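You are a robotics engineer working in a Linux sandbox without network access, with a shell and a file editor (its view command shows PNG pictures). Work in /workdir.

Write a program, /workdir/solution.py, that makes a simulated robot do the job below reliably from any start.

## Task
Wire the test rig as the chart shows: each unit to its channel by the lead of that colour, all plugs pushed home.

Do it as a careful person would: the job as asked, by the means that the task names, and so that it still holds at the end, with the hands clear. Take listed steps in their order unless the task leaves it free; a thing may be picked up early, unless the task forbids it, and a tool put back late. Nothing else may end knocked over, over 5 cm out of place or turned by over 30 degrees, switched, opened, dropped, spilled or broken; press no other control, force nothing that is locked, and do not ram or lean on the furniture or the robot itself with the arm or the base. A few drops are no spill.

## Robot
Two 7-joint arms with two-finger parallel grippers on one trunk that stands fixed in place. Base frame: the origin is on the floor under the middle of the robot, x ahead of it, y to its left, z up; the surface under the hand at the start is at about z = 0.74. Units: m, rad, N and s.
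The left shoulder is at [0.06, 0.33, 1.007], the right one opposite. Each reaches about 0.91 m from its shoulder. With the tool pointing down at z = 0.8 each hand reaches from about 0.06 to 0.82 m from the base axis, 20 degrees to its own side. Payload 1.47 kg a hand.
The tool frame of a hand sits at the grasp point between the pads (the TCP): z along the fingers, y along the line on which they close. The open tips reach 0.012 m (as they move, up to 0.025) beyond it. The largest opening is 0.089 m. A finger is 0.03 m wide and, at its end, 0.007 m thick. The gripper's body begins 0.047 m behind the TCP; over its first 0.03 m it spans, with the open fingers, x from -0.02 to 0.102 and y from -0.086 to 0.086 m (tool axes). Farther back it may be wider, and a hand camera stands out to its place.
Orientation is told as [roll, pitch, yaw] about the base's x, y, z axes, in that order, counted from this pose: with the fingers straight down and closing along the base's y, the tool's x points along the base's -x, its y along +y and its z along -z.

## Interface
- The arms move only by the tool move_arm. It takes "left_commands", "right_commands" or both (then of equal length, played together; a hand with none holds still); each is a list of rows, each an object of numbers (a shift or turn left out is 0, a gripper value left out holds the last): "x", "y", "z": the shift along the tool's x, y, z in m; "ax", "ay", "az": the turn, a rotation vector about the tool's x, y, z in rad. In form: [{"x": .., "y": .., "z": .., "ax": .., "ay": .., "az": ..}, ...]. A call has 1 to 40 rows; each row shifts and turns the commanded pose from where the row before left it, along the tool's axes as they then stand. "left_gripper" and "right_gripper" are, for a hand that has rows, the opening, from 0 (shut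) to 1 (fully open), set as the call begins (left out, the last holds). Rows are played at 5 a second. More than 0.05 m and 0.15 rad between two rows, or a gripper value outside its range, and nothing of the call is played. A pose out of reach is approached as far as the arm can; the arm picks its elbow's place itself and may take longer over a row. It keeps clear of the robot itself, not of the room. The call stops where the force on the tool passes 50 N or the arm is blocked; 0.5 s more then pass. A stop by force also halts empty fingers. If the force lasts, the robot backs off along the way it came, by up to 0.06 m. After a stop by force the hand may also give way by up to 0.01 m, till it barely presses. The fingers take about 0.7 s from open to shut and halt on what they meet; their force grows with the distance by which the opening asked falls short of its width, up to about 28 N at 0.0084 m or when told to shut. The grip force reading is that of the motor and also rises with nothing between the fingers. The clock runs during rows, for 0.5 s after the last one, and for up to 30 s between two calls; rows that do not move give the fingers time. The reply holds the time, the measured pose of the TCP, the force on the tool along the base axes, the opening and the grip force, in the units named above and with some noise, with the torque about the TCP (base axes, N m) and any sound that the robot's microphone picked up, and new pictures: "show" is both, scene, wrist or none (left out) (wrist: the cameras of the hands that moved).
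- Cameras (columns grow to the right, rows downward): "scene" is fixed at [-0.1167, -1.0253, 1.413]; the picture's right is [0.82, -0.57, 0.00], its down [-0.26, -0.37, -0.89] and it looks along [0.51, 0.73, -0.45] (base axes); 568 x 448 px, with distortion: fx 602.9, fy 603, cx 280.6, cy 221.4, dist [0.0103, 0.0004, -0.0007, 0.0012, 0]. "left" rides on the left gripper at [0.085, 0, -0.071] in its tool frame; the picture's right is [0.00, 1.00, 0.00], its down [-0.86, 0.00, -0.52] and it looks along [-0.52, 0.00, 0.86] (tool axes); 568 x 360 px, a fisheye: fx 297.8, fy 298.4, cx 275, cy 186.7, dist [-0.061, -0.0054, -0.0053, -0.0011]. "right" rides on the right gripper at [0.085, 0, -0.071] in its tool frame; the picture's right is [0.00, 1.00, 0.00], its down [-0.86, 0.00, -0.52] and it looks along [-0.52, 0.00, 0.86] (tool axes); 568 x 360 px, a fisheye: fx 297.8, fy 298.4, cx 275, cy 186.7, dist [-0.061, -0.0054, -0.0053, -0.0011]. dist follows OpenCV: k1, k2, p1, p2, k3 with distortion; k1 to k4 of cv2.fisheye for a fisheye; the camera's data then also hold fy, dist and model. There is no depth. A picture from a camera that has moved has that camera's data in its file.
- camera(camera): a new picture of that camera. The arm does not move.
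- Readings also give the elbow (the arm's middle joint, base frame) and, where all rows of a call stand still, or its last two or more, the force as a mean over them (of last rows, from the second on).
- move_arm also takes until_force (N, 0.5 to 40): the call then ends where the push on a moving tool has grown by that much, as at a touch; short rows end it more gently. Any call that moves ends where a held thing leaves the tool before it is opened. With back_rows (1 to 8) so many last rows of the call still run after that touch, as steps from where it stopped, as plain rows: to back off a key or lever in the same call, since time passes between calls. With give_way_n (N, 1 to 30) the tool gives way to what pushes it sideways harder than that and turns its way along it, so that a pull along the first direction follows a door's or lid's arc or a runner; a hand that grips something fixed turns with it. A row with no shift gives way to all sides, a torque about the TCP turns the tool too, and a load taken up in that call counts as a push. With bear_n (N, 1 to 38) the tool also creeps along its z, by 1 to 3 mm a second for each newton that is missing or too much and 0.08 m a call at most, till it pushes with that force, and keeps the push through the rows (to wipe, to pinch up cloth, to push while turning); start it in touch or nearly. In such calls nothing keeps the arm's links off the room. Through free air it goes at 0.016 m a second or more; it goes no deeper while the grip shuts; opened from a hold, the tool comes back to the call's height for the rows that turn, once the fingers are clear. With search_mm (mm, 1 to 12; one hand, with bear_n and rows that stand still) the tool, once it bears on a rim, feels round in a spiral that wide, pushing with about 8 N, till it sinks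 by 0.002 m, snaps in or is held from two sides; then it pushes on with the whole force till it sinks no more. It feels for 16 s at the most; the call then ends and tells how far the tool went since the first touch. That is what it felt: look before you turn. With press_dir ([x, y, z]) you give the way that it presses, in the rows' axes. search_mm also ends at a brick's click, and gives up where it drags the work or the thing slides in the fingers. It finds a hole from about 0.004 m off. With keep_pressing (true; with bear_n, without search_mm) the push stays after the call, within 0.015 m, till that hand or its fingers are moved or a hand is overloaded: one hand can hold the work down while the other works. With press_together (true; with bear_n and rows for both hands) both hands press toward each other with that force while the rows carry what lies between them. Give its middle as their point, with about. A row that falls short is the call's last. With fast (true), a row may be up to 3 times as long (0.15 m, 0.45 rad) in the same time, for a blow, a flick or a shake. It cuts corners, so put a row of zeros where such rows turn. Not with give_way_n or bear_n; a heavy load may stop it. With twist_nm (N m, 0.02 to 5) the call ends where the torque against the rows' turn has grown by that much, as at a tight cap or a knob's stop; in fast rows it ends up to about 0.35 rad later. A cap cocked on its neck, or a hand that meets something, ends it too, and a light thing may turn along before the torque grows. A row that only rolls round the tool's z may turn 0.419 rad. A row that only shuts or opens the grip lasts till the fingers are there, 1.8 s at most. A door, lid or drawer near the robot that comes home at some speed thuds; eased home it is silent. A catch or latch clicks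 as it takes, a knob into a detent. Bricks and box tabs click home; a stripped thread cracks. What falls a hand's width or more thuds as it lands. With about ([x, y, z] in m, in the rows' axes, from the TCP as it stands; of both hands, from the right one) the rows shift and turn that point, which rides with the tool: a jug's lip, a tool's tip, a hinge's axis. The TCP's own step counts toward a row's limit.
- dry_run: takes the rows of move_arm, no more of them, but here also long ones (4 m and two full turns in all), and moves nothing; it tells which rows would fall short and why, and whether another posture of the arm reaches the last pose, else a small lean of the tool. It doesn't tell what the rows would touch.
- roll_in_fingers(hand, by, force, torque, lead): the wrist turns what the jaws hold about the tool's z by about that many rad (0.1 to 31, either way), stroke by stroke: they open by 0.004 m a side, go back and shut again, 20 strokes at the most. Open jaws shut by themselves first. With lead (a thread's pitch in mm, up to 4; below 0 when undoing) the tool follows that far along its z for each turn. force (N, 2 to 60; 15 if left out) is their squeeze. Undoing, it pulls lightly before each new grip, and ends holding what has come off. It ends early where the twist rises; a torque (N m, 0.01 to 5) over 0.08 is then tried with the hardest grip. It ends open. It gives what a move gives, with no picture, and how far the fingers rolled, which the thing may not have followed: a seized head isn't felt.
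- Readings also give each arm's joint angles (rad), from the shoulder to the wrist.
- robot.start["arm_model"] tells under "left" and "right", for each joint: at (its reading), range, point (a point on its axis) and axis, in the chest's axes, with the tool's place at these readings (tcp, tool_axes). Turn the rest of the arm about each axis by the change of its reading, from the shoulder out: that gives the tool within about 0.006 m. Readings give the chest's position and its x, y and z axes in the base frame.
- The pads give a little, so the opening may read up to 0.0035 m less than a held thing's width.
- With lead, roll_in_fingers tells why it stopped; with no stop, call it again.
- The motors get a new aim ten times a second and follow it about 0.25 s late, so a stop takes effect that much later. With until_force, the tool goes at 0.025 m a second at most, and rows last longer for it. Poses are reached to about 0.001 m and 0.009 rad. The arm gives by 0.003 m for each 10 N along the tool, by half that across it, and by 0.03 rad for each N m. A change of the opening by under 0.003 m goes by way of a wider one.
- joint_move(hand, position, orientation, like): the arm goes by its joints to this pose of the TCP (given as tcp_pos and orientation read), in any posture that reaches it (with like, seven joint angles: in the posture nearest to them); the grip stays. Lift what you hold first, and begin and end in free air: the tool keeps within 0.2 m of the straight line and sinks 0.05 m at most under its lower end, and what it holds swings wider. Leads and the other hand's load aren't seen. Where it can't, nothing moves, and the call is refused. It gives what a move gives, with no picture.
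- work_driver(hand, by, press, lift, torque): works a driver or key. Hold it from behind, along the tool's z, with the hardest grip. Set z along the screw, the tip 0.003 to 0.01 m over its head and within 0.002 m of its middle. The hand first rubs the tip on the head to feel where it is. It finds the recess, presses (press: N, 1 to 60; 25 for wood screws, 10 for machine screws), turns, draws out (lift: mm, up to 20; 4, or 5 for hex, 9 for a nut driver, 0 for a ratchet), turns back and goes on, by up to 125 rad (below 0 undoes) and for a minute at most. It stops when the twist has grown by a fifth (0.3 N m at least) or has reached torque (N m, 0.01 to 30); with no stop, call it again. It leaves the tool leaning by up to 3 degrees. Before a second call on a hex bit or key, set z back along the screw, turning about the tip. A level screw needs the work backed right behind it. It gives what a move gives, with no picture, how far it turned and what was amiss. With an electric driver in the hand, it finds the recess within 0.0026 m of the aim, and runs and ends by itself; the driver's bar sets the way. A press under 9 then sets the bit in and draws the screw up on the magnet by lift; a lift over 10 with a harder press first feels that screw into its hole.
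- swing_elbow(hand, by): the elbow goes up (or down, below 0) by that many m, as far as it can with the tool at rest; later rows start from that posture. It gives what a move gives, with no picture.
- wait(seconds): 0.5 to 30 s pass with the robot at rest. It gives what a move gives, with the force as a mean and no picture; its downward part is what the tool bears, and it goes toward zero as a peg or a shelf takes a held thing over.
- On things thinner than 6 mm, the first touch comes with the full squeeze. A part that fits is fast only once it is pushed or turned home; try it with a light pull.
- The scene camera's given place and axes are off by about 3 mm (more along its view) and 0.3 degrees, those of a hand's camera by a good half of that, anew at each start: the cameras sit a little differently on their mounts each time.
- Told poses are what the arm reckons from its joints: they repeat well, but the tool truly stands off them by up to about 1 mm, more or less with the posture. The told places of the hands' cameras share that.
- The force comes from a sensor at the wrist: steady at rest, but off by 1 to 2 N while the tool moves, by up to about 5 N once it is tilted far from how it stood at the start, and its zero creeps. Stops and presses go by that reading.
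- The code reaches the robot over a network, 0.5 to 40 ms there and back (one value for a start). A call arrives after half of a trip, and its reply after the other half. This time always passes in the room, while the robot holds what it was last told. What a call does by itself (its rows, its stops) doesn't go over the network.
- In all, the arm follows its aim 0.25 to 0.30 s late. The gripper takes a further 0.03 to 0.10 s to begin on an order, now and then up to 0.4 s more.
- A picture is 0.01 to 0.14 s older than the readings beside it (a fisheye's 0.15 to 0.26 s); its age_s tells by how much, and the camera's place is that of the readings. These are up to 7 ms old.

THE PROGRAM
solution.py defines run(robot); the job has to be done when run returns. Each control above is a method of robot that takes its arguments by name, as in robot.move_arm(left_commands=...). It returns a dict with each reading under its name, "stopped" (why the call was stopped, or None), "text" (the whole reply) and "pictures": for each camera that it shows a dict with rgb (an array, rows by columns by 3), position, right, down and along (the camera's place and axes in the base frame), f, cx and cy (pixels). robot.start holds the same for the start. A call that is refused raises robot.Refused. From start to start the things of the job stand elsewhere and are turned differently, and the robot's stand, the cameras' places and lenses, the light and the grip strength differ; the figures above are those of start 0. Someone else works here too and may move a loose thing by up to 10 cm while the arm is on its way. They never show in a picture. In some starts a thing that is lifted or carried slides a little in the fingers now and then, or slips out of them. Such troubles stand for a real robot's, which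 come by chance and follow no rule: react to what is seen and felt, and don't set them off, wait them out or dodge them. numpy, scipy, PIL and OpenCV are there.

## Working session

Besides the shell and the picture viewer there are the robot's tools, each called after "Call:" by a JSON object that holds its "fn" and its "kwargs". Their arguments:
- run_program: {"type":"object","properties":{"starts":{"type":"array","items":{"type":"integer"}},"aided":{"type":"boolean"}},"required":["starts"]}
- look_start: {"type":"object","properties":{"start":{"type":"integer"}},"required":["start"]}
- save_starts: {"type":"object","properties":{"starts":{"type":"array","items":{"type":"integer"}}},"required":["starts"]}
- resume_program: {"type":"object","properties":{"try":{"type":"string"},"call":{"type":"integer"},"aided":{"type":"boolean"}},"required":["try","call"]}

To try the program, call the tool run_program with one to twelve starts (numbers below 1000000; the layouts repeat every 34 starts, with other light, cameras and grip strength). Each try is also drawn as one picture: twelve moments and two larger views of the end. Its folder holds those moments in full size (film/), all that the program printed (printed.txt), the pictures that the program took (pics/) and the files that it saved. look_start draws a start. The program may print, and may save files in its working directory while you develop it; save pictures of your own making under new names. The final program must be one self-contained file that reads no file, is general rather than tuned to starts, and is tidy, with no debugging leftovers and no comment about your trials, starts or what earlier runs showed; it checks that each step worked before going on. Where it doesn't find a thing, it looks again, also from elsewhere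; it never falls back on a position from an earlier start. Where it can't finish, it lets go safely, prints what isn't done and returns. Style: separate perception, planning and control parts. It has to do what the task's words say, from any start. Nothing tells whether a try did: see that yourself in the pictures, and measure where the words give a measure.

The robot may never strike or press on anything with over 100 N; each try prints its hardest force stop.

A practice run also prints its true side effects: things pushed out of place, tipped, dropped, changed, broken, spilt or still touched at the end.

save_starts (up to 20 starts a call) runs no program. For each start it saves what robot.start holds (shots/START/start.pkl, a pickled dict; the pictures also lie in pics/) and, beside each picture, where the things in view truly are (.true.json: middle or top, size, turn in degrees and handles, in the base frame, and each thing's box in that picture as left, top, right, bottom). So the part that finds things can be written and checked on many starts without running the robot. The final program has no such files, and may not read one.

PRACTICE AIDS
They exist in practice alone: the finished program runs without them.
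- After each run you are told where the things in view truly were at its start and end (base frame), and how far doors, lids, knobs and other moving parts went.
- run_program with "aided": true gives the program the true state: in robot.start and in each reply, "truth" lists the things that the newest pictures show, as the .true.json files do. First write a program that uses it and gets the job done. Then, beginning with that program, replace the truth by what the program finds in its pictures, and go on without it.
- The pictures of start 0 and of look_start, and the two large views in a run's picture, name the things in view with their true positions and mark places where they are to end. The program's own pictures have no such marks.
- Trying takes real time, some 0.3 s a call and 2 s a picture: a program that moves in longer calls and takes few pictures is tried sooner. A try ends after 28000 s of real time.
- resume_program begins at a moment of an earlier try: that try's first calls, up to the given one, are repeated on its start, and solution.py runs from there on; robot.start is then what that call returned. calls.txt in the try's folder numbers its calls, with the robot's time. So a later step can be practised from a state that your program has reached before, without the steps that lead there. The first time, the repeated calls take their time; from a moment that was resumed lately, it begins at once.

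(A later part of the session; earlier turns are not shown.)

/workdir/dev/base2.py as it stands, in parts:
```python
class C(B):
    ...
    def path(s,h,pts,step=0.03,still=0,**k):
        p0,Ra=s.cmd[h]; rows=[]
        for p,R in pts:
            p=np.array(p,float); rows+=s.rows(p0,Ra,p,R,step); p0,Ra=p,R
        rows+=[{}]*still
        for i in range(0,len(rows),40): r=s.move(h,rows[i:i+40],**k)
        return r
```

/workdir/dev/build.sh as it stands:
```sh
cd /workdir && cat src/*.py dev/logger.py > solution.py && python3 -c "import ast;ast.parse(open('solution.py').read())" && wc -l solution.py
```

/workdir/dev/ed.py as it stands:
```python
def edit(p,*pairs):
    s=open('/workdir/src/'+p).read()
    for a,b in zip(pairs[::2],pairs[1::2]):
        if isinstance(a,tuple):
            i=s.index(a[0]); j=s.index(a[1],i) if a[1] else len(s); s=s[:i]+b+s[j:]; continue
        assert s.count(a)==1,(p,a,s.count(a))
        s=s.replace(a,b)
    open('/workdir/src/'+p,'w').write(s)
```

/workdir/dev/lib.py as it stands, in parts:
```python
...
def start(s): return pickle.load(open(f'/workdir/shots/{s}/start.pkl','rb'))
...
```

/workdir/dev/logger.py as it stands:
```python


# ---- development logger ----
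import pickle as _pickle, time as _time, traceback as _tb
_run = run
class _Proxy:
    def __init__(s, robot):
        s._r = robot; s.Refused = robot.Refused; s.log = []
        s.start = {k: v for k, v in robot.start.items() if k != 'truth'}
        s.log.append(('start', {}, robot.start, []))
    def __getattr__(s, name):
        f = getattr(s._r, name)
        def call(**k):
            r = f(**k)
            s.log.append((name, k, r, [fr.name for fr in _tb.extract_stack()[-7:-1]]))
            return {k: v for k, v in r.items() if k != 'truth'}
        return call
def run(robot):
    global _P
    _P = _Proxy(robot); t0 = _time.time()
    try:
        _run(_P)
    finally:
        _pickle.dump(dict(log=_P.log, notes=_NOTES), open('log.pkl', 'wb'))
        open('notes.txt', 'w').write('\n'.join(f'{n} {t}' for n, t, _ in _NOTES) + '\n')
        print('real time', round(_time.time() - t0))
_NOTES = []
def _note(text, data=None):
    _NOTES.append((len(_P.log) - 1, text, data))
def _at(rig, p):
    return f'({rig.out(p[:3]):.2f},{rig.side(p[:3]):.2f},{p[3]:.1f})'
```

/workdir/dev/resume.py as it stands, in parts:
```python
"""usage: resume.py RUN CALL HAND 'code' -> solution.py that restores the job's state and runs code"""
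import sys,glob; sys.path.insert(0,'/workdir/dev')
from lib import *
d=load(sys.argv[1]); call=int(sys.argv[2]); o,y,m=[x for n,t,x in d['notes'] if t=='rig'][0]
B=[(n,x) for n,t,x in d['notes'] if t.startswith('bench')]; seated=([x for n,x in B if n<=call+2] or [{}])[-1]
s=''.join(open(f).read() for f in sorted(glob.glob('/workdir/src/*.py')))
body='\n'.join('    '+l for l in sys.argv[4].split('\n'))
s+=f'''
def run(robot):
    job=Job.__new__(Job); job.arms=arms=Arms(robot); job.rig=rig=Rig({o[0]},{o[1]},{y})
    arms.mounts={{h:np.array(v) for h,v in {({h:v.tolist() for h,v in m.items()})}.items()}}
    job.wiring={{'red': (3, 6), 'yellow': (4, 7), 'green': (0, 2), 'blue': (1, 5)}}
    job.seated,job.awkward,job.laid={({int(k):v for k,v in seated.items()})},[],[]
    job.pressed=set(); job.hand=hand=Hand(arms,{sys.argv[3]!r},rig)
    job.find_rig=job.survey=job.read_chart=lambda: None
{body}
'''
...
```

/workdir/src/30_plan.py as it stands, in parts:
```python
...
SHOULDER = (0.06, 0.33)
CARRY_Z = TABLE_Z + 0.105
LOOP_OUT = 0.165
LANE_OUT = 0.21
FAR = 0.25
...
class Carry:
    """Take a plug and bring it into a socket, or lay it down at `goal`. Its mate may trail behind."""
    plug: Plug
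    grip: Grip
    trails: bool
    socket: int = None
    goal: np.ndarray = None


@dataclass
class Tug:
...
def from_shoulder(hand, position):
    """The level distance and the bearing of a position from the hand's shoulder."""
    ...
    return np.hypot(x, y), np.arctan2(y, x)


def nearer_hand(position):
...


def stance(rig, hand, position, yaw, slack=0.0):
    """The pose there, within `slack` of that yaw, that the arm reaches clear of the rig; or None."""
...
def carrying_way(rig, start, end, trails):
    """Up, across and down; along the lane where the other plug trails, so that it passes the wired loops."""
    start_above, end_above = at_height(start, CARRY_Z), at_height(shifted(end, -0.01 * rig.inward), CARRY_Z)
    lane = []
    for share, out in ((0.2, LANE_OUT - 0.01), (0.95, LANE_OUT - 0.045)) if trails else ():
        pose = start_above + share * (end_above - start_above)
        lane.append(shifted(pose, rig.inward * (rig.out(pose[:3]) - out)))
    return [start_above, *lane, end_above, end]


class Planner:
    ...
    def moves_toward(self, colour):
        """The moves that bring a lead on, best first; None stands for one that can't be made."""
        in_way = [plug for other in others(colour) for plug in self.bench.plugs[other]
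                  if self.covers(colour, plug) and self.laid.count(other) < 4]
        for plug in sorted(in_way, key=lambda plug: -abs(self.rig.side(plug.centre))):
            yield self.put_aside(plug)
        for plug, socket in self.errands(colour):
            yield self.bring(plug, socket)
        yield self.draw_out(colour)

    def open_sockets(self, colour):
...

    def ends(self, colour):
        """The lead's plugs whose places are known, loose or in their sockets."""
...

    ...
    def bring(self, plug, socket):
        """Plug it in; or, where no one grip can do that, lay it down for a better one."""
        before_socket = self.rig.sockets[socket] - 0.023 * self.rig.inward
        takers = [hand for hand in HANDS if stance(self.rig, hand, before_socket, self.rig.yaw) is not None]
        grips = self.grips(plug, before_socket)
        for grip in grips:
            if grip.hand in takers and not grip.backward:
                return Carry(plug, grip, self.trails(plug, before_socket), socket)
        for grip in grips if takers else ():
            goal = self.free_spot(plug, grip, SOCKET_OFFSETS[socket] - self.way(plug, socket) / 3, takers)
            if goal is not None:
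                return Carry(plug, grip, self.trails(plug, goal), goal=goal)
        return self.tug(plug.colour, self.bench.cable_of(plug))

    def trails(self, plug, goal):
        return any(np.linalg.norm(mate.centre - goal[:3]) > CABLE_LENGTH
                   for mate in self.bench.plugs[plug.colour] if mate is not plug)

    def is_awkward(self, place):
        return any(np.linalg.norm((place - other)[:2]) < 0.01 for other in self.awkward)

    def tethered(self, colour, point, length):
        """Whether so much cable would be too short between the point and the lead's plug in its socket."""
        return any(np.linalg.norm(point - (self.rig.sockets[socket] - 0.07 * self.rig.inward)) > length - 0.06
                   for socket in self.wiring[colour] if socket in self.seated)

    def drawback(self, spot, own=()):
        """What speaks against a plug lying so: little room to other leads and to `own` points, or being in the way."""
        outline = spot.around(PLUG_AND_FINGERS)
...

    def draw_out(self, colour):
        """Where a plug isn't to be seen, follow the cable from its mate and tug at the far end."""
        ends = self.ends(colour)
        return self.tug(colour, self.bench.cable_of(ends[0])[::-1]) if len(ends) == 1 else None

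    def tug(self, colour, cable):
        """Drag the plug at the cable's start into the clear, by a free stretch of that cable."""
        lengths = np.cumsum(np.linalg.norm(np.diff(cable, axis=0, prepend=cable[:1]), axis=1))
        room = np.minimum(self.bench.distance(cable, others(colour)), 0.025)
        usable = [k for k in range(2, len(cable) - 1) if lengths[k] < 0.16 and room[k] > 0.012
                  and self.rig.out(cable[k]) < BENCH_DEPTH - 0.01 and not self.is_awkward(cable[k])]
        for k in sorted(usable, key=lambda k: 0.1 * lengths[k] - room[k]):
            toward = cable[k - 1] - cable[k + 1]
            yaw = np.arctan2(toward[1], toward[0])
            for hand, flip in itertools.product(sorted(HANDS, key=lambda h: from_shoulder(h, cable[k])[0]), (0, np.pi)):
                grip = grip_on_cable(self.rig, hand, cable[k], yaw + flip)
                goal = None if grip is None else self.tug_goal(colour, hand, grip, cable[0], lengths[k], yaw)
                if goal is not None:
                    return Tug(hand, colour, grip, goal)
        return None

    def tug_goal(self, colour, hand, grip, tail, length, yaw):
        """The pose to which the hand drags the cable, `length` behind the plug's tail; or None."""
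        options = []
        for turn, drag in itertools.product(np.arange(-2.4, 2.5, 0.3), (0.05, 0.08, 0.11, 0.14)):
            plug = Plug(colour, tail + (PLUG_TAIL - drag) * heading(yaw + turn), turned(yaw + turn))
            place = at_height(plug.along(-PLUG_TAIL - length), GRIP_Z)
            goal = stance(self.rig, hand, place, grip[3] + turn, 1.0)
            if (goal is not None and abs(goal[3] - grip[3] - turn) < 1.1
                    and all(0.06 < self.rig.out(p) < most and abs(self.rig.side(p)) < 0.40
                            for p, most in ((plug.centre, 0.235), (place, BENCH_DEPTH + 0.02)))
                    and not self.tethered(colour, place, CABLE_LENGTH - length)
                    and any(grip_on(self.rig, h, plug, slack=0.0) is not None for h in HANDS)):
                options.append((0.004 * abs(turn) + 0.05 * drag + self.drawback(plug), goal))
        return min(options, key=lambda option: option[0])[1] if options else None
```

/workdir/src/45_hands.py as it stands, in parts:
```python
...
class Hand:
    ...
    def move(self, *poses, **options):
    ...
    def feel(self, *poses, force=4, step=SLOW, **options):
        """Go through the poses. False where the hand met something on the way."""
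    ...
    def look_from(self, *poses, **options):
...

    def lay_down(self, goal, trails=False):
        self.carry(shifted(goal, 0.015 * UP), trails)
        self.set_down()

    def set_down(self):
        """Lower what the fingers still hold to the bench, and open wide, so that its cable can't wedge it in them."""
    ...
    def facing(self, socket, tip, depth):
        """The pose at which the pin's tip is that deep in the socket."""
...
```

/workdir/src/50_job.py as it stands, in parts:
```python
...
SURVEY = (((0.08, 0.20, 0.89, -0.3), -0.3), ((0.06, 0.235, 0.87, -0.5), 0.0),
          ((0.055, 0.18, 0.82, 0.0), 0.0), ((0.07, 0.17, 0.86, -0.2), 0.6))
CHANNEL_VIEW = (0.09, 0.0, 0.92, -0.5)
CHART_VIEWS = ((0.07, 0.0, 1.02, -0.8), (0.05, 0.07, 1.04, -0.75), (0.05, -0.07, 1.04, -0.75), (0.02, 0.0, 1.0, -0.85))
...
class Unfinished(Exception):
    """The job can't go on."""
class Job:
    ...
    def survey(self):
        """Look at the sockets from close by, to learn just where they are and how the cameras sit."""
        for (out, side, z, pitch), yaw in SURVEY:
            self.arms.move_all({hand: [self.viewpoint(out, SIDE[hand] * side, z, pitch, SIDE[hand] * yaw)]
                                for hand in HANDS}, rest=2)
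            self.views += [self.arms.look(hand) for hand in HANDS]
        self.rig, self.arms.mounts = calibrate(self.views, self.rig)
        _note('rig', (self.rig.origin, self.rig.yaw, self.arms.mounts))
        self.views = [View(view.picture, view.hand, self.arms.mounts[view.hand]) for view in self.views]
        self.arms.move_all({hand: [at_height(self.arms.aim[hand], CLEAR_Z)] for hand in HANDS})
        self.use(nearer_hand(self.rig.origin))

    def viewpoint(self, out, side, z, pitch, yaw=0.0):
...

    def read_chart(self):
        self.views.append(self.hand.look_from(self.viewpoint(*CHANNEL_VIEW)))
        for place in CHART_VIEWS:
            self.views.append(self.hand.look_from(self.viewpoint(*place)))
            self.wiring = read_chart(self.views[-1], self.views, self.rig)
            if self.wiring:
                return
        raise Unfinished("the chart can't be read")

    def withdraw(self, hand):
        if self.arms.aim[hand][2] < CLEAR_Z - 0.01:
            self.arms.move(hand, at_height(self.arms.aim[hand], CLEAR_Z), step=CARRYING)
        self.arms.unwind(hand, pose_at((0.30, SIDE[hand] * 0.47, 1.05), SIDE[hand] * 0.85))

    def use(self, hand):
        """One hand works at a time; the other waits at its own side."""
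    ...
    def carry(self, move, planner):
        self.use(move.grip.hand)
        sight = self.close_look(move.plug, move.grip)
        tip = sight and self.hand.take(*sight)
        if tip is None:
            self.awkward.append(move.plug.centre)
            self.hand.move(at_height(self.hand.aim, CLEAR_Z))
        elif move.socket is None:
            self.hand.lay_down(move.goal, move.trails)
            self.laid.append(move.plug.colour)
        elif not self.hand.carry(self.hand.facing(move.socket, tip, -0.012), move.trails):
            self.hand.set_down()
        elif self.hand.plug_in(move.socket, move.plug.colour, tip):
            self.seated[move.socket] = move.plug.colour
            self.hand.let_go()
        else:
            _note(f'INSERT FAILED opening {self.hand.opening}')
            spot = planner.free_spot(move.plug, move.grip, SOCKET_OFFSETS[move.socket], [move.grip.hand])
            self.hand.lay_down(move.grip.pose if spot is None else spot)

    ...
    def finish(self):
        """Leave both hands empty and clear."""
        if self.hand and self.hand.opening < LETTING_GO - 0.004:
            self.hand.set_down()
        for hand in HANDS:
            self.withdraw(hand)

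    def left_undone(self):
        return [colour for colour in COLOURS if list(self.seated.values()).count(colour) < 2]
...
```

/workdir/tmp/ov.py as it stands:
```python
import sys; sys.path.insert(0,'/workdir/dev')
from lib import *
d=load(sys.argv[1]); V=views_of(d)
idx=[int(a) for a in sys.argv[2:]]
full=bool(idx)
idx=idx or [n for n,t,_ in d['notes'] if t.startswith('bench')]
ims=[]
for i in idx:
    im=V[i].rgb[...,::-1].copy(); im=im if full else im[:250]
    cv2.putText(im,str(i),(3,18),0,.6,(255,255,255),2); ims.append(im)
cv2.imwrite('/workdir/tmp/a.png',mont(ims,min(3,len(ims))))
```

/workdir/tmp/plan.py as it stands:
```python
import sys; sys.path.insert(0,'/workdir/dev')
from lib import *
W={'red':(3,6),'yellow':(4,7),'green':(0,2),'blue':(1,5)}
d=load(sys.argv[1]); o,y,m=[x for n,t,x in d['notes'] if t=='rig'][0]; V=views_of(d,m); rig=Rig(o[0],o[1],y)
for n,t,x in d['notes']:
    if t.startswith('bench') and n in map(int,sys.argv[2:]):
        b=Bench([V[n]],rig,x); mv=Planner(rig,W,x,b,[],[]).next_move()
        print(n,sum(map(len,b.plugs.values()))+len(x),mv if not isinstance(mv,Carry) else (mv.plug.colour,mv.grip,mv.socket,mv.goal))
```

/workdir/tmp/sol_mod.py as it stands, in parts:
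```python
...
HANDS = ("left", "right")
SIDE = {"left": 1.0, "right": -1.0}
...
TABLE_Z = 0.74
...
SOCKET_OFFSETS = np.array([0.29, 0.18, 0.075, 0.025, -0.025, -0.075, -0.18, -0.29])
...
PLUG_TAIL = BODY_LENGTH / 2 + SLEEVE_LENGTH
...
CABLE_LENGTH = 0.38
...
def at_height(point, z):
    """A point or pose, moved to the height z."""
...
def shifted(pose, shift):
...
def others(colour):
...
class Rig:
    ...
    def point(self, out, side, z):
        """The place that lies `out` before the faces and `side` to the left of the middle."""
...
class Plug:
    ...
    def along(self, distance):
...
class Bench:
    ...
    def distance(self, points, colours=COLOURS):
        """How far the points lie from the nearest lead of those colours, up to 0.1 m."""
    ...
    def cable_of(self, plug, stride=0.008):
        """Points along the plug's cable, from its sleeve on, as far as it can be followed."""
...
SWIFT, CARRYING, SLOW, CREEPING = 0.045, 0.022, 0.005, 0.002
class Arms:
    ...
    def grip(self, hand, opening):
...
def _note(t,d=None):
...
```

View /workdir/tmp/a.png

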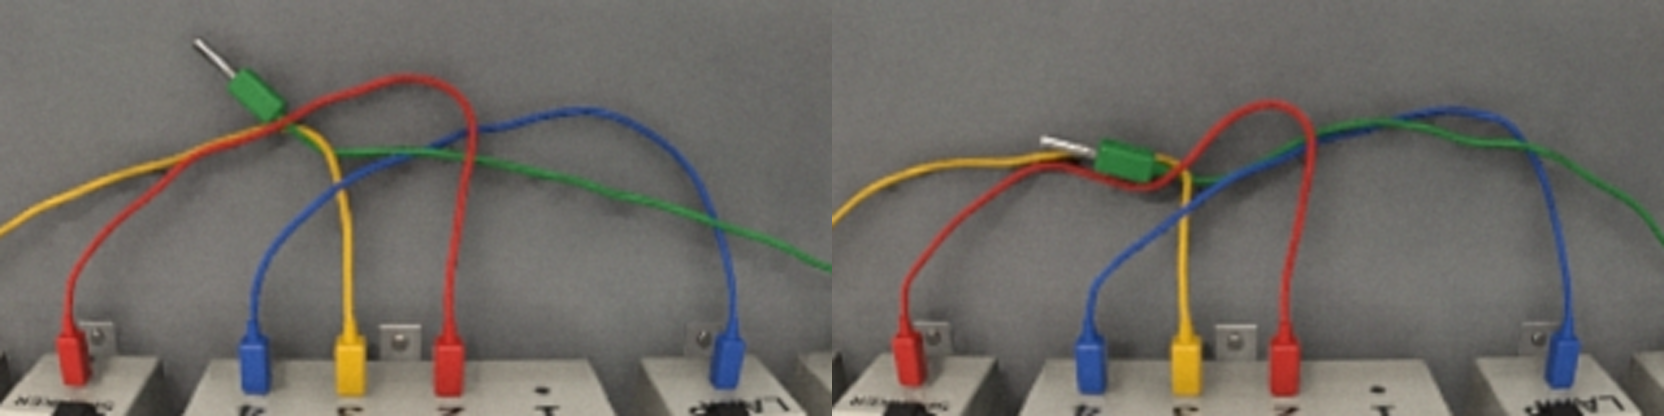

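```bash
cd /workdir && cp -r src tmp/src_021 && python3 - <<'E'
import sys; sys.path.insert(0,'dev')
from ed import edit
edit('30_plan.py',
'''    """Take a plug and bring it into a socket, or lay it down at `goal`. Its mate may trail behind."""
''','''    """Take a plug and bring it into a socket, or lay it down at `goal`.

    Its mate may trail behind; going by way of `haul` draws that one out of the other leads.
    """
''',
'''    goal: np.ndarray = None

''','''    goal: np.ndarray = None
    haul: np.ndarray = None

''',
'''                return Carry(plug, grip, self.trails(plug, before_socket), socket)
''','''                trails = self.trails(plug, before_socket)
                return Carry(plug, grip, trails, socket, haul=self.haul(plug, grip.hand, socket) if trails else None)
''',
('    def trails(self, plug, goal):','    def is_awkward'),'''    def trails(self, plug, goal):
        """Whether the lead's other end is loose and would be drawn along."""
        mates = [mate.centre for mate in self.bench.plugs[plug.colour] if mate is not plug]
        end = mates[0] if mates else self.bench.cable_of(plug)[-1]
        return len(self.open_sockets(plug.colour)) == 2 and np.linalg.norm(end - goal[:3]) > CABLE_LENGTH

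    def haul(self, plug, hand, socket):
        """If the lead runs through another: a pose up and out beyond the socket, where that one comes taut."""
        cable = np.concatenate([self.bench.cable_of(end) for end in self.bench.plugs[plug.colour]])
        if self.bench.distance(cable, others(plug.colour)).min() > 0.005 or SIDE[hand] * SOCKET_OFFSETS[socket] < 0.2:
            return None
        return stance(self.rig, hand, self.rig.point(0.29, SIDE[hand] * 0.50, HAUL_Z), self.rig.yaw + SIDE[hand], 0.5)

''',
'CARRY_Z = TABLE_Z + 0.105\n','CARRY_Z = TABLE_Z + 0.105\nHAUL_Z = TABLE_Z + 0.22\n',
('    def draw_out(self, colour):','        room = np.minimum(self.bench.distance(cable'),'''    def draw_out(self, colour):
        """Where a plug or its cable is hidden, follow the cable from the other plug and tug at its far end."""
        for end in self.ends(colour):
            mates = [mate.along(-PLUG_TAIL) for mate in self.bench.plugs[colour] if mate is not end]
            if mates or len(self.ends(colour)) == 1:
                yield self.tug(colour, np.array([*mates, *self.bench.cable_of(end)[::-1]]), farthest=0.29)

    def tug(self, colour, cable, farthest=0.16):
        """Drag the plug at the cable's start into the clear, by a free stretch of that cable."""
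        lengths = np.cumsum(np.linalg.norm(np.diff(cable, axis=0, prepend=cable[:1]), axis=1))
''',
'if lengths[k] < 0.16 and','if lengths[k] < farthest and',
'        yield self.draw_out(colour)','        yield from self.draw_out(colour)',
'(0.05, 0.08, 0.11, 0.14)','(0.07, 0.10, 0.14)')
edit('45_hands.py',
'''    def lay_down(self, goal''','''    def haul(self, pose):
        """Draw the held plug's lead out toward the pose, as far as it comes with a light pull."""
        self.move(at_height(self.aim, CARRY_Z), step=CARRYING)
        self.feel(pose, force=10)
        _note(f'hauled {self.arms.reading["stopped"]}')

    def lay_down(self, goal''')
edit('30_plan.py',
'''    start_above, end_above = at_height(start, CARRY_Z), at_height(shifted(end, -0.01 * rig.inward), CARRY_Z)
''','''    start_above = at_height(start, max(start[2], CARRY_Z))
    end_above = at_height(shifted(end, -0.01 * rig.inward), CARRY_Z)
''')
edit('50_job.py',
('        elif not self.hand.carry(self.hand.facing','        elif self.hand.plug_in'),'''        else:
            self.connect(move, tip, planner)

    def connect(self, move, tip, planner):
        if move.haul is not None:
            self.hand.haul(move.haul)
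        if not self.hand.carry(self.hand.facing(move.socket, tip, -0.012), move.trails and move.haul is None):
            self.hand.set_down()
''',
'''        for (out, side, z, pitch), yaw in SURVEY:
''','''        for hand in HANDS:
            self.withdraw(hand)
        for (out, side, z, pitch), yaw in SURVEY:
''',
('    def read_chart(self):','    def withdraw'),'''    def read_chart(self):
        for hand in sorted(HANDS, key=lambda hand: from_shoulder(hand, self.rig.origin)[0]):
            self.use(hand)
            self.views.append(self.hand.look_from(self.viewpoint(*CHANNEL_VIEW)))
            for place in CHART_VIEWS:
                self.views.append(self.hand.look_from(self.viewpoint(*place)))
                self.wiring = read_chart(self.views[-1], self.views, self.rig)
                if self.wiring:
                    return
        raise Unfinished("the chart can't be read")

''',
'''        self.use(nearer_hand(self.rig.origin))
''','')
E
python3 tmp/plan.py 021_start1031 251 269 296 314; python3 dev/resume.py 021_start1031 311 left 'job.do()
job.finish()'; sed -n 305,314p runs/021_start1031/calls.txt
```

```text
251 8 ('green', Grip(hand='right', pose=array([ 0.2772, -0.2596,  0.767 , -1.9662,  0.    ,  0.    ]), backward=False), None, array([0.2901, 0.1098, 0.767 , 0.0011, 0.    , 0.    ]))
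269 8 ('green', Grip(hand='left', pose=array([ 0.2899,  0.1144,  0.767 , -0.026 ,  0.    ,  0.    ]), backward=False), 0, None)
296 8 Tug(hand='left', colour='green', grip=array([0.3989, 0.0836, 0.7665, 1.485 , 0.    , 0.    ]), goal=array([0.3938, 0.1585, 0.767 , 1.485 , 0.    , 0.    ]))
314 8 Tug(hand='left', colour='green', grip=array([0.4   , 0.2132, 0.7665, 1.0261, 0.    , 0.    ]), goal=array([0.3811, 0.2925, 0.767 , 1.6261, 0.    , 0.    ]))
305 460.6 s move_arm
306 462.0 s move_arm
307 462.9 s move_arm
308 464.5 s move_arm
309 466.5 s move_arm
310 467.5 s move_arm
311 472.5 s move_arm
312 476.3 s joint_move
313 477.7 s move_arm
314 477.7 s camera
```

```bash
cd /workdir && python3 - <<'E'
import sys; sys.path.insert(0,'dev')
from ed import edit
edit('30_plan.py',
('        for end in self.ends(colour):\n            mates','    def tug(self'),'''        for end in self.ends(colour):
            cable = self.bench.cable_of(end)
            for tail in [mate.along(-PLUG_TAIL) for mate in self.bench.plugs[colour] if mate is not end]:
                cable = np.array([*cable[:np.linalg.norm(cable - tail, axis=1).argmin()], tail])
                yield self.tug(colour, cable[::-1], farthest=0.29)
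            if len(self.ends(colour)) == 1:
                yield self.tug(colour, cable[::-1], farthest=0.29)

''')
E
python3 tmp/plan.py 021_start1031 314; python3 dev/resume.py 021_start1031 311 left 'job.do()
job.finish()'
```

```text
314 8 Tug(hand='left', colour='green', grip=array([0.4   , 0.2132, 0.7665, 1.0261, 0.    , 0.    ]), goal=array([0.3811, 0.2921, 0.767 , 1.6261, 0.    , 0.    ]))
```

Call:
{"fn": "resume_program", "kwargs": {"try": "021_start1031", "call": 311}}

```text
start 1031: the program ran to its end; ended at 642 s after 103 calls; force stops 0; side effects: none; picture: runs/023_start1031/film.png
truly, at the start (base frame, m): red lead middle [0.269, 0.234, 0.743]; red plug middle [0.393, 0.261, 0.747], turned -96.0 degrees; red plug middle [0.384, 0.181, 0.747], turned -96.0 degrees; blue lead middle [0.277, 0.03, 0.743]; blue plug middle [0.356, 0.129, 0.747], turned -57.0 degrees; blue plug middle [0.4, 0.062, 0.747], turned -57.0 degrees; yellow lead middle [0.339, -0.114, 0.744]; yellow plug middle [0.413, -0.01, 0.747], turned -53.0 degrees; yellow plug middle [0.46, -0.074, 0.747], turned -54.0 degrees; green lead middle [0.304, -0.171, 0.743]; green plug middle [0.43, -0.154, 0.748], turned -101.0 degrees; green plug middle [0.414, -0.233, 0.747], turned -101.0 degrees; wiring chart middle [0.769, 0.041, 0.873], turned -93.0 degrees
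truly, at the end (base frame, m): red lead middle [0.407, -0.039, 0.766]; red plug middle [0.502, 0.035, 0.78], turned -90.0 degrees; red plug middle [0.502, -0.17, 0.78], turned -91.0 degrees; blue lead middle [0.402, 0.072, 0.761]; blue plug middle [0.502, 0.19, 0.78], turned -90.0 degrees; blue plug middle [0.502, -0.065, 0.78], turned -90.0 degrees; yellow lead middle [0.422, -0.121, 0.757]; yellow plug middle [0.502, -0.015, 0.78], turned -91.0 degrees; yellow plug middle [0.502, -0.28, 0.78], turned -91.0 degrees; green lead middle [0.403, 0.201, 0.76]; green plug middle [0.502, 0.085, 0.78], turned 90.0 degrees; green plug middle [0.502, 0.3, 0.78], turned -91.0 degrees; pony middle [0.297, -0.574, 0.787], turned -90.0 degrees; pony middle [0.347, -0.574, 0.787], turned -90.0 degrees; pony middle [0.297, -0.64, 0.787], turned -90.0 degrees; pony middle [0.347, -0.64, 0.787], turned -90.0 degrees
real time 408
```

```bash
cd /workdir && grep -vE "step|paired" runs/023_start1031/notes.txt | cut -c1-200; python3 tmp/ov.py 023_start1031
```

```text
3 bench {'green': [(0.115, -0.058, -1.83)]}
3 MOVE g left TUG (0.11,0.20,1.2) -> (0.08,0.35,1.5)
7 cable (array([0.39871938, 0.21177483, 0.77191   ]), np.float64(1.1650214111420394))
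11 tug caught True 0.0027
12 tug dragged False stopped in row 19 (left hand): the force on the tool changed by as much as was asked; the commanded pose now lies on the row's line, as far along as the tool got
20 bench {'green': [(0.095, -0.034, -1.61)]}
20 MOVE g left TUG (0.10,0.05,-1.2) -> (0.22,0.15,-0.9)
24 cable (array([0.39706418, 0.06267253, 0.76001667]), np.float64(-1.1192997493946546))
28 tug caught False 0.0036
35 bench {'green': [(0.096, -0.036, -1.66)]}
35 MOVE g left TUG (0.11,0.07,-1.2) -> (0.23,0.16,-0.9)
39 cable (array([0.39024792, 0.07345106, 0.75799351]), np.float64(-1.2296429127596165))
43 tug caught True 0.0027
44 tug dragged False stopped in row 12 (left hand): the force on the tool changed by as much as was asked; the commanded pose now lies on the row's line, as far along as the tool got
52 bench {'green': [(0.093, -0.034, -1.31)]}
52 MOVE g left TUG (0.12,0.12,1.6) -> (0.11,0.26,1.6)
56 cable (array([0.38176619, 0.12555048, 0.76572207]), np.float64(1.5111241062497218))
60 tug caught True 0.0027
61 tug dragged True None
68 bench {'green': [(0.157, 0.127, -1.41)]}
68 MOVE g right green (0.16,0.13,-1.4) -> 2
73 hover q 0.99 room 0.100 free True
77 closed True opening 0.0148 z 0.7708 raised 0.0035 pre 0.033
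78 carried
88 pushed depth 0.0304 snap force [-14.4  -2.1   2.2]
94 gap 6 -0.0003 q 0.99
94 gap 7 -0.0002 q 0.99
98 gap 2 0.0005 q 1.00
98 gap 3 0.0001 q 1.00
98 gap 4 0.0004 q 1.00
98 gap 5 0.0004 q 0.94
100 gap 0 0.0018 q 0.94
100 gap 1 0.0007 q 1.00
```

```bash
cd /workdir && sh dev/build.sh
```

```text
1492 solution.py
```

Call:
{"fn": "run_program", "kwargs": {"starts": [1030,1031,1032,1034,1036,1037,1038,1040,1042,1045,1046,1047], "aided": true}}

```text
start 1030: the program ran to its end; ended at 492 s after 324 calls; force stops 0; side effects: none; picture: runs/024_start1030/film.png
truly, at the start (base frame, m): red lead middle [0.3, 0.307, 0.743]; red plug middle [0.41, 0.371, 0.747], turned -78.0 degrees; red plug middle [0.426, 0.292, 0.747], turned -78.0 degrees; blue lead middle [0.313, 0.16, 0.743]; blue plug middle [0.438, 0.18, 0.747], turned -99.0 degrees; blue plug middle [0.425, 0.101, 0.747], turned -99.0 degrees; yellow lead middle [0.303, -0.01, 0.743]; yellow plug middle [0.421, 0.038, 0.747], turned -86.0 degrees; yellow plug middle [0.427, -0.042, 0.747], turned -86.0 degrees; green lead middle [0.249, -0.215, 0.743]; green plug middle [0.351, -0.138, 0.747], turned -71.0 degrees; green plug middle [0.376, -0.214, 0.747], turned -71.0 degrees; wiring chart middle [0.766, 0.002, 0.873], turned -92.0 degrees
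truly, at the end (base frame, m): red lead middle [0.391, -0.016, 0.758]; red plug middle [0.502, 0.085, 0.78], turned -90.0 degrees; red plug middle [0.502, -0.12, 0.78], turned -90.0 degrees; blue lead middle [0.4, 0.113, 0.758]; blue plug middle [0.502, 0.24, 0.78], turned -90.0 degrees; blue plug middle [0.502, -0.015, 0.78], turned -90.0 degrees; yellow lead middle [0.403, -0.097, 0.757]; yellow plug middle [0.502, 0.035, 0.78], turned -90.0 degrees; yellow plug middle [0.502, -0.23, 0.78], turned -90.0 degrees; green lead middle [0.394, 0.252, 0.758]; green plug middle [0.502, 0.35, 0.78], turned -90.0 degrees; green plug middle [0.502, 0.135, 0.78], turned -90.0 degrees; pony middle [0.297, -0.524, 0.787], turned -90.0 degrees; pony middle [0.347, -0.524, 0.787], turned -90.0 degrees; pony middle [0.297, -0.59, 0.787], turned -90.0 degrees; pony middle [0.347, -0.59, 0.787], turned -90.0 degrees
All four leads are wired as the chart shows.
real time 1261

start 1031: the program ran to its end; ended at 538 s after 352 calls; force stops 0; side effects: none; picture: runs/024_start1031/film.png
truly, at the start (base frame, m): red lead middle [0.269, 0.234, 0.743]; red plug middle [0.393, 0.261, 0.747], turned -96.0 degrees; red plug middle [0.384, 0.181, 0.747], turned -96.0 degrees; blue lead middle [0.277, 0.03, 0.743]; blue plug middle [0.356, 0.129, 0.747], turned -57.0 degrees; blue plug middle [0.4, 0.062, 0.747], turned -57.0 degrees; yellow lead middle [0.339, -0.114, 0.744]; yellow plug middle [0.413, -0.01, 0.747], turned -53.0 degrees; yellow plug middle [0.46, -0.074, 0.747], turned -54.0 degrees; green lead middle [0.304, -0.171, 0.743]; green plug middle [0.43, -0.154, 0.748], turned -101.0 degrees; green plug middle [0.414, -0.233, 0.747], turned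 -101.0 degrees; wiring chart middle [0.769, 0.041, 0.873], turned -93.0 degrees
truly, at the end (base frame, m): red lead middle [0.391, -0.063, 0.759]; red plug middle [0.502, 0.035, 0.78], turned -90.0 degrees; red plug middle [0.502, -0.17, 0.78], turned -90.0 degrees; blue lead middle [0.401, 0.064, 0.758]; blue plug middle [0.502, 0.19, 0.78], turned -90.0 degrees; blue plug middle [0.502, -0.065, 0.78], turned -90.0 degrees; yellow lead middle [0.404, -0.14, 0.758]; yellow plug middle [0.502, -0.015, 0.78], turned -90.0 degrees; yellow plug middle [0.502, -0.28, 0.78], turned -91.0 degrees; green lead middle [0.451, 0.19, 0.766]; green plug middle [0.502, 0.085, 0.78], turned 90.0 degrees; green plug middle [0.502, 0.3, 0.78], turned -90.0 degrees; pony middle [0.297, -0.574, 0.787], turned -90.0 degrees; pony middle [0.347, -0.574, 0.787], turned -90.0 degrees; pony middle [0.297, -0.64, 0.787], turned -90.0 degrees; pony middle [0.347, -0.64, 0.787], turned -90.0 degrees
All four leads are wired as the chart shows.
real time 1156

start 1032: the program ran to its end; ended at 402 s after 265 calls; force stops 0; side effects: none; picture: runs/024_start1032/film.png
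truly, at the start (base frame, m): red lead middle [0.378, 0.283, 0.743]; red plug middle [0.503, 0.307, 0.747], turned -98.0 degrees; red plug middle [0.492, 0.227, 0.747], turned -98.0 degrees; blue lead middle [0.382, 0.149, 0.743]; blue plug middle [0.508, 0.166, 0.747], turned -101.0 degrees; blue plug middle [0.494, 0.087, 0.747], turned -101.0 degrees; yellow lead middle [0.375, -0.084, 0.743]; yellow plug middle [0.492, -0.034, 0.747], turned -85.0 degrees; yellow plug middle [0.499, -0.114, 0.747], turned -85.0 degrees; green lead middle [0.299, -0.208, 0.741]; green plug middle [0.42, -0.172, 0.747], turned -92.0 degrees; green plug middle [0.417, -0.252, 0.747], turned -92.0 degrees
truly, at the end (base frame, m): red lead middle [0.491, -0.065, 0.758]; red plug middle [0.602, 0.035, 0.78], turned -90.0 degrees; red plug middle [0.602, -0.17, 0.78], turned -90.0 degrees; blue lead middle [0.501, 0.064, 0.758]; blue plug middle [0.602, 0.19, 0.78], turned -90.0 degrees; blue plug middle [0.602, -0.065, 0.78], turned -90.0 degrees; yellow lead middle [0.503, -0.147, 0.757]; yellow plug middle [0.602, -0.015, 0.78], turned -90.0 degrees; yellow plug middle [0.602, -0.28, 0.78], turned -90.0 degrees; green lead middle [0.493, 0.193, 0.758]; green plug middle [0.602, 0.3, 0.78], turned -90.0 degrees; green plug middle [0.602, 0.085, 0.78], turned -90.0 degrees; pony middle [0.397, -0.574, 0.787], turned -90.0 degrees; pony middle [0.447, -0.574, 0.787], turned -90.0 degrees; pony middle [0.397, -0.64, 0.787], turned -90.0 degrees; pony middle [0.447, -0.64, 0.787], turned -90.0 degrees
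All four leads are wired as the chart shows.
real time 802

start 1034: the program ran to its end; ended at 432 s after 294 calls; force stops 0; side effects: none; picture: runs/024_start1034/film.png
truly, at the start (base frame, m): red lead middle [0.264, 0.056, 0.745]; red plug middle [0.338, 0.161, 0.747], turned -55.0 degrees; red plug middle [0.384, 0.095, 0.748], turned -53.0 degrees; blue lead middle [0.286, 0.009, 0.743]; blue plug middle [0.412, 0.029, 0.747], turned -98.0 degrees; blue plug middle [0.398, -0.05, 0.747], turned -99.0 degrees; yellow lead middle [0.295, -0.129, 0.743]; yellow plug middle [0.416, -0.091, 0.747], turned -91.0 degrees; yellow plug middle [0.414, -0.171, 0.747], turned -91.0 degrees; green lead middle [0.265, -0.374, 0.743]; green plug middle [0.359, -0.289, 0.747], turned -66.0 degrees; green plug middle [0.391, -0.362, 0.747], turned -66.0 degrees; wiring chart middle [0.722, -0.01, 0.873], turned -94.0 degrees
truly, at the end (base frame, m): red lead middle [0.391, -0.167, 0.758]; red plug middle [0.502, -0.065, 0.78], turned -90.0 degrees; red plug middle [0.502, -0.27, 0.78], turned -90.0 degrees; blue lead middle [0.401, -0.037, 0.758]; blue plug middle [0.502, 0.09, 0.78], turned -90.0 degrees; blue plug middle [0.502, -0.165, 0.78], turned -90.0 degrees; yellow lead middle [0.403, -0.247, 0.757]; yellow plug middle [0.502, -0.115, 0.78], turned -90.0 degrees; yellow plug middle [0.502, -0.38, 0.78], turned -90.0 degrees; green lead middle [0.393, 0.093, 0.758]; green plug middle [0.502, 0.2, 0.78], turned -90.0 degrees; green plug middle [0.502, -0.015, 0.78], turned -90.0 degrees; pony middle [0.297, -0.674, 0.787], turned -90.0 degrees; pony middle [0.347, -0.674, 0.787], turned -90.0 degrees; pony middle [0.297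, -0.74, 0.787], turned -90.0 degrees; pony middle [0.347, -0.74, 0.787], turned -90.0 degrees
All four leads are wired as the chart shows.
real time 1188

start 1036: the program ran to its end; ended at 472 s after 313 calls; force stops 0; side effects: none; picture: runs/024_start1036/film.png
truly, at the start (base frame, m): red lead middle [0.358, 0.21, 0.743]; red plug middle [0.485, 0.221, 0.747], turned -103.0 degrees; red plug middle [0.466, 0.143, 0.747], turned -103.0 degrees; blue lead middle [0.357, 0.069, 0.743]; blue plug middle [0.484, 0.069, 0.747], turned -108.0 degrees; blue plug middle [0.459, -0.007, 0.747], turned -108.0 degrees; yellow lead middle [0.377, -0.097, 0.743]; yellow plug middle [0.504, -0.084, 0.747], turned -103.0 degrees; yellow plug middle [0.486, -0.162, 0.747], turned -103.0 degrees; green lead middle [0.379, -0.325, 0.743]; green plug middle [0.486, -0.258, 0.747], turned -76.0 degrees; green plug middle [0.505, -0.336, 0.747], turned -76.0 degrees
truly, at the end (base frame, m): red lead middle [0.491, -0.117, 0.758]; red plug middle [0.602, -0.015, 0.78], turned -90.0 degrees; red plug middle [0.602, -0.22, 0.78], turned -90.0 degrees; blue lead middle [0.501, 0.014, 0.758]; blue plug middle [0.602, 0.14, 0.78], turned -90.0 degrees; blue plug middle [0.602, -0.115, 0.78], turned -90.0 degrees; yellow lead middle [0.503, -0.197, 0.757]; yellow plug middle [0.602, -0.065, 0.78], turned -90.0 degrees; yellow plug middle [0.602, -0.33, 0.78], turned -90.0 degrees; green lead middle [0.493, 0.143, 0.758]; green plug middle [0.602, 0.25, 0.78], turned -90.0 degrees; green plug middle [0.602, 0.035, 0.78], turned -90.0 degrees; pony middle [0.397, -0.624, 0.787], turned -90.0 degrees; pony middle [0.447, -0.624, 0.787], turned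 -90.0 degrees; pony middle [0.397, -0.69, 0.787], turned -90.0 degrees; pony middle [0.447, -0.69, 0.787], turned -90.0 degrees
All four leads are wired as the chart shows.
real time 913

start 1037: the program ran to its end; ended at 453 s after 307 calls; force stops 0; side effects: none; picture: runs/024_start1037/film.png
truly, at the start (base frame, m): red lead middle [0.286, 0.28, 0.743]; red plug middle [0.411, 0.304, 0.747], turned -97.0 degrees; red plug middle [0.401, 0.225, 0.747], turned -97.0 degrees; blue lead middle [0.285, 0.141, 0.743]; blue plug middle [0.407, 0.175, 0.747], turned -93.0 degrees; blue plug middle [0.403, 0.095, 0.747], turned -93.0 degrees; yellow lead middle [0.287, -0.078, 0.743]; yellow plug middle [0.411, -0.047, 0.747], turned -94.0 degrees; yellow plug middle [0.405, -0.127, 0.747], turned -94.0 degrees; green lead middle [0.322, -0.279, 0.743]; green plug middle [0.41, -0.188, 0.747], turned -63.0 degrees; green plug middle [0.447, -0.259, 0.747], turned -63.0 degrees
truly, at the end (base frame, m): red lead middle [0.39, -0.067, 0.758]; red plug middle [0.502, 0.035, 0.78], turned -90.0 degrees; red plug middle [0.502, -0.17, 0.78], turned -90.0 degrees; blue lead middle [0.401, 0.063, 0.758]; blue plug middle [0.502, 0.19, 0.78], turned -90.0 degrees; blue plug middle [0.502, -0.065, 0.78], turned -90.0 degrees; yellow lead middle [0.403, -0.147, 0.757]; yellow plug middle [0.502, -0.015, 0.78], turned -90.0 degrees; yellow plug middle [0.502, -0.28, 0.78], turned -90.0 degrees; green lead middle [0.393, 0.193, 0.758]; green plug middle [0.502, 0.3, 0.78], turned -90.0 degrees; green plug middle [0.502, 0.085, 0.78], turned -90.0 degrees; pony middle [0.297, -0.574, 0.787], turned -90.0 degrees; pony middle [0.347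, -0.574, 0.787], turned -90.0 degrees; pony middle [0.297, -0.64, 0.787], turned -90.0 degrees; pony middle [0.347, -0.64, 0.787], turned -90.0 degrees
All four leads are wired as the chart shows.
real time 1174

start 1038: the program ran to its end; ended at 517 s after 337 calls; force stops 0; side effects: none; picture: runs/024_start1038/film.png
truly, at the start (base frame, m): red lead middle [0.269, 0.299, 0.743]; red plug middle [0.394, 0.321, 0.747], turned -99.0 degrees; red plug middle [0.382, 0.242, 0.747], turned -99.0 degrees; blue lead middle [0.246, 0.114, 0.743]; blue plug middle [0.371, 0.136, 0.747], turned -98.0 degrees; blue plug middle [0.36, 0.057, 0.747], turned -98.0 degrees; yellow lead middle [0.323, 0.002, 0.743]; yellow plug middle [0.45, 0.022, 0.747], turned -100.0 degrees; yellow plug middle [0.436, -0.056, 0.747], turned -100.0 degrees; green lead middle [0.29, -0.116, 0.743]; green plug middle [0.416, -0.131, 0.747], turned -115.0 degrees; green plug middle [0.383, -0.203, 0.747], turned -115.0 degrees; wiring chart middle [0.732, 0.011, 0.873], turned -80.0 degrees
truly, at the end (base frame, m): red lead middle [0.391, -0.017, 0.758]; red plug middle [0.502, 0.085, 0.78], turned -90.0 degrees; red plug middle [0.502, -0.12, 0.78], turned -90.0 degrees; blue lead middle [0.401, 0.112, 0.758]; blue plug middle [0.502, 0.24, 0.78], turned -90.0 degrees; blue plug middle [0.502, -0.015, 0.78], turned -90.0 degrees; yellow lead middle [0.403, -0.097, 0.757]; yellow plug middle [0.502, 0.035, 0.78], turned -90.0 degrees; yellow plug middle [0.502, -0.23, 0.78], turned -90.0 degrees; green lead middle [0.395, 0.253, 0.758]; green plug middle [0.502, 0.35, 0.78], turned -90.0 degrees; green plug middle [0.502, 0.135, 0.78], turned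 -90.0 degrees; pony middle [0.297, -0.524, 0.787], turned -90.0 degrees; pony middle [0.347, -0.524, 0.787], turned -90.0 degrees; pony middle [0.297, -0.59, 0.787], turned -90.0 degrees; pony middle [0.347, -0.59, 0.787], turned -90.0 degrees
All four leads are wired as the chart shows.
real time 1337

start 1040: the program ran to its end; ended at 468 s after 317 calls; force stops 0; side effects: none; picture: runs/024_start1040/film.png
truly, at the start (base frame, m): red lead middle [0.272, 0.324, 0.743]; red plug middle [0.398, 0.308, 0.747], turned -115.0 degrees; red plug middle [0.364, 0.236, 0.747], turned -115.0 degrees; blue lead middle [0.322, 0.101, 0.743]; blue plug middle [0.432, 0.164, 0.747], turned -79.0 degrees; blue plug middle [0.448, 0.085, 0.747], turned -79.0 degrees; yellow lead middle [0.308, -0.048, 0.743]; yellow plug middle [0.414, 0.023, 0.747], turned -75.0 degrees; yellow plug middle [0.435, -0.054, 0.747], turned -75.0 degrees; green lead middle [0.273, -0.215, 0.743]; green plug middle [0.363, -0.126, 0.747], turned -64.0 degrees; green plug middle [0.399, -0.197, 0.747], turned -64.0 degrees; wiring chart middle [0.744, 0.013, 0.873], turned -94.0 degrees
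truly, at the end (base frame, m): red lead middle [0.391, -0.017, 0.758]; red plug middle [0.502, 0.085, 0.78], turned -90.0 degrees; red plug middle [0.502, -0.12, 0.78], turned -90.0 degrees; blue lead middle [0.401, 0.113, 0.758]; blue plug middle [0.502, 0.24, 0.78], turned -90.0 degrees; blue plug middle [0.502, -0.015, 0.78], turned -90.0 degrees; yellow lead middle [0.403, -0.097, 0.757]; yellow plug middle [0.502, 0.035, 0.78], turned -90.0 degrees; yellow plug middle [0.502, -0.23, 0.78], turned -90.0 degrees; green lead middle [0.393, 0.243, 0.758]; green plug middle [0.502, 0.35, 0.78], turned -90.0 degrees; green plug middle [0.502, 0.135, 0.78], turned -90.0 degrees; pony middle [0.297, -0.524, 0.787], turned -90.0 degrees; pony middle [0.347, -0.524, 0.787], turned -90.0 degrees; pony middle [0.297, -0.59, 0.787], turned -90.0 degrees; pony middle [0.347, -0.59, 0.787], turned -90.0 degrees
All four leads are wired as the chart shows.
real time 1249

start 1042: the program ran to its end; ended at 478 s after 312 calls; force stops 0; side effects: none; picture: runs/024_start1042/film.png
truly, at the start (base frame, m): red lead middle [0.266, 0.17, 0.743]; red plug middle [0.363, 0.252, 0.747], turned -68.0 degrees; red plug middle [0.393, 0.177, 0.747], turned -68.0 degrees; blue lead middle [0.323, 0.024, 0.743]; blue plug middle [0.418, 0.108, 0.747], turned -67.0 degrees; blue plug middle [0.449, 0.034, 0.747], turned -67.0 degrees; yellow lead middle [0.297, -0.113, 0.743]; yellow plug middle [0.418, -0.076, 0.747], turned -91.0 degrees; yellow plug middle [0.416, -0.156, 0.747], turned -91.0 degrees; green lead middle [0.275, -0.265, 0.743]; green plug middle [0.396, -0.227, 0.747], turned -91.0 degrees; green plug middle [0.395, -0.307, 0.747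], turned -91.0 degrees; wiring chart middle [0.744, -0.014, 0.873], turned -94.0 degrees
truly, at the end (base frame, m): red lead middle [0.391, -0.067, 0.758]; red plug middle [0.502, 0.035, 0.78], turned -90.0 degrees; red plug middle [0.502, -0.17, 0.78], turned -90.0 degrees; blue lead middle [0.401, 0.064, 0.758]; blue plug middle [0.502, 0.19, 0.78], turned -90.0 degrees; blue plug middle [0.502, -0.065, 0.78], turned -90.0 degrees; yellow lead middle [0.403, -0.147, 0.757]; yellow plug middle [0.502, -0.015, 0.78], turned -90.0 degrees; yellow plug middle [0.502, -0.28, 0.78], turned -90.0 degrees; green lead middle [0.393, 0.194, 0.758]; green plug middle [0.502, 0.3, 0.78], turned -90.0 degrees; green plug middle [0.502, 0.085, 0.78], turned -90.0 degrees; pony middle [0.297, -0.574, 0.787], turned -90.0 degrees; pony middle [0.347, -0.574, 0.787], turned -90.0 degrees; pony middle [0.297, -0.64, 0.787], turned -90.0 degrees; pony middle [0.347, -0.64, 0.787], turned -90.0 degrees
All four leads are wired as the chart shows.
real time 1271

start 1045: the program ran to its end; ended at 438 s after 297 calls; force stops 0; side effects: none; picture: runs/024_start1045/film.png
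truly, at the start (base frame, m): red lead middle [0.395, 0.229, 0.743]; red plug middle [0.517, 0.263, 0.747], turned -93.0 degrees; red plug middle [0.513, 0.183, 0.747], turned -93.0 degrees; blue lead middle [0.366, 0.073, 0.743]; blue plug middle [0.491, 0.097, 0.747], turned -97.0 degrees; blue plug middle [0.481, 0.018, 0.747], turned -97.0 degrees; yellow lead middle [0.405, -0.096, 0.743]; yellow plug middle [0.526, -0.059, 0.747], turned -91.0 degrees; yellow plug middle [0.525, -0.139, 0.747], turned -91.0 degrees; green lead middle [0.372, -0.226, 0.743]; green plug middle [0.498, -0.243, 0.747], turned -116.0 degrees; green plug middle [0.462, -0.315, 0.747], turned -116.0 degrees
truly, at the end (base frame, m): red lead middle [0.491, -0.117, 0.758]; red plug middle [0.602, -0.015, 0.78], turned -90.0 degrees; red plug middle [0.602, -0.22, 0.78], turned -90.0 degrees; blue lead middle [0.501, 0.014, 0.758]; blue plug middle [0.602, 0.14, 0.78], turned -90.0 degrees; blue plug middle [0.602, -0.115, 0.78], turned -90.0 degrees; yellow lead middle [0.503, -0.197, 0.757]; yellow plug middle [0.602, -0.065, 0.78], turned -90.0 degrees; yellow plug middle [0.602, -0.33, 0.78], turned -90.0 degrees; green lead middle [0.493, 0.143, 0.758]; green plug middle [0.602, 0.25, 0.78], turned -90.0 degrees; green plug middle [0.602, 0.035, 0.78], turned -90.0 degrees; pony middle [0.397, -0.624, 0.787], turned -90.0 degrees; pony middle [0.447, -0.624, 0.787], turned -90.0 degrees; pony middle [0.397, -0.69, 0.787], turned -90.0 degrees; pony middle [0.447, -0.69, 0.787], turned -90.0 degrees
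All four leads are wired as the chart shows.
real time 887

start 1046: the program ran to its end; ended at 488 s after 325 calls; force stops 0; side effects: none; picture: runs/024_start1046/film.png
truly, at the start (base frame, m): red lead middle [0.337, 0.267, 0.743]; red plug middle [0.464, 0.27, 0.747], turned -107.0 degrees; red plug middle [0.441, 0.194, 0.747], turned -107.0 degrees; blue lead middle [0.323, 0.094, 0.743]; blue plug middle [0.445, 0.129, 0.747], turned -92.0 degrees; blue plug middle [0.442, 0.049, 0.747], turned -92.0 degrees; yellow lead middle [0.311, -0.031, 0.743]; yellow plug middle [0.435, -0.002, 0.747], turned -95.0 degrees; yellow plug middle [0.428, -0.081, 0.747], turned -95.0 degrees; green lead middle [0.316, -0.273, 0.743]; green plug middle [0.431, -0.219, 0.747], turned -83.0 degrees; green plug middle [0.44, -0.299, 0.747], turned -83.0 degrees; pony middle [0.397, -0.574, 0.787], turned -90.0 degrees; pony middle [0.347, -0.574, 0.787], turned -90.0 degrees
truly, at the end (base frame, m): red lead middle [0.441, -0.067, 0.758]; red plug middle [0.552, 0.035, 0.78], turned -90.0 degrees; red plug middle [0.552, -0.17, 0.78], turned -90.0 degrees; blue lead middle [0.45, 0.063, 0.758]; blue plug middle [0.552, 0.19, 0.78], turned -90.0 degrees; blue plug middle [0.552, -0.065, 0.78], turned -90.0 degrees; yellow lead middle [0.453, -0.147, 0.757]; yellow plug middle [0.552, -0.015, 0.78], turned -90.0 degrees; yellow plug middle [0.552, -0.28, 0.78], turned -90.0 degrees; green lead middle [0.443, 0.193, 0.758]; green plug middle [0.552, 0.3, 0.78], turned -90.0 degrees; green plug middle [0.552, 0.085, 0.78], turned -90.0 degrees; pony middle [0.347, -0.574, 0.787], turned -90.0 degrees; pony middle [0.397, -0.574, 0.787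], turned -90.0 degrees; pony middle [0.347, -0.64, 0.787], turned -90.0 degrees; pony middle [0.397, -0.64, 0.787], turned -90.0 degrees
All four leads are wired as the chart shows.
real time 967

start 1047: the program ran to its end; ended at 467 s after 304 calls; force stops 0; side effects: none; picture: runs/024_start1047/film.png
truly, at the start (base frame, m): red lead middle [0.284, 0.315, 0.743]; red plug middle [0.408, 0.287, 0.747], turned -121.0 degrees; red plug middle [0.367, 0.218, 0.747], turned -121.0 degrees; blue lead middle [0.281, 0.024, 0.743]; blue plug middle [0.364, 0.12, 0.747], turned -59.0 degrees; blue plug middle [0.405, 0.051, 0.747], turned -59.0 degrees; yellow lead middle [0.268, -0.092, 0.743]; yellow plug middle [0.381, -0.035, 0.747], turned -82.0 degrees; yellow plug middle [0.393, -0.114, 0.747], turned -82.0 degrees; green lead middle [0.243, -0.247, 0.743]; green plug middle [0.343, -0.169, 0.747], turned -71.0 degrees; green plug middle [0.369, -0.244, 0.747], turned -71.0 degrees; wiring chart middle [0.75, 0.011, 0.873], turned -94.0 degrees
truly, at the end (base frame, m): red lead middle [0.391, -0.067, 0.758]; red plug middle [0.502, 0.035, 0.78], turned -90.0 degrees; red plug middle [0.502, -0.17, 0.78], turned -90.0 degrees; blue lead middle [0.401, 0.064, 0.758]; blue plug middle [0.502, 0.19, 0.78], turned -90.0 degrees; blue plug middle [0.502, -0.065, 0.78], turned -90.0 degrees; yellow lead middle [0.403, -0.147, 0.757]; yellow plug middle [0.502, -0.015, 0.78], turned -90.0 degrees; yellow plug middle [0.502, -0.28, 0.78], turned -90.0 degrees; green lead middle [0.392, 0.193, 0.758]; green plug middle [0.502, 0.3, 0.78], turned -90.0 degrees; green plug middle [0.502, 0.085, 0.78], turned -90.0 degrees;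 pony middle [0.297, -0.574, 0.787], turned -90.0 degrees; pony middle [0.347, -0.574, 0.787], turned -90.0 degrees; pony middle [0.297, -0.64, 0.787], turned -90.0 degrees; pony middle [0.347, -0.64, 0.787], turned -90.0 degrees
All four leads are wired as the chart shows.
real time 1279
```

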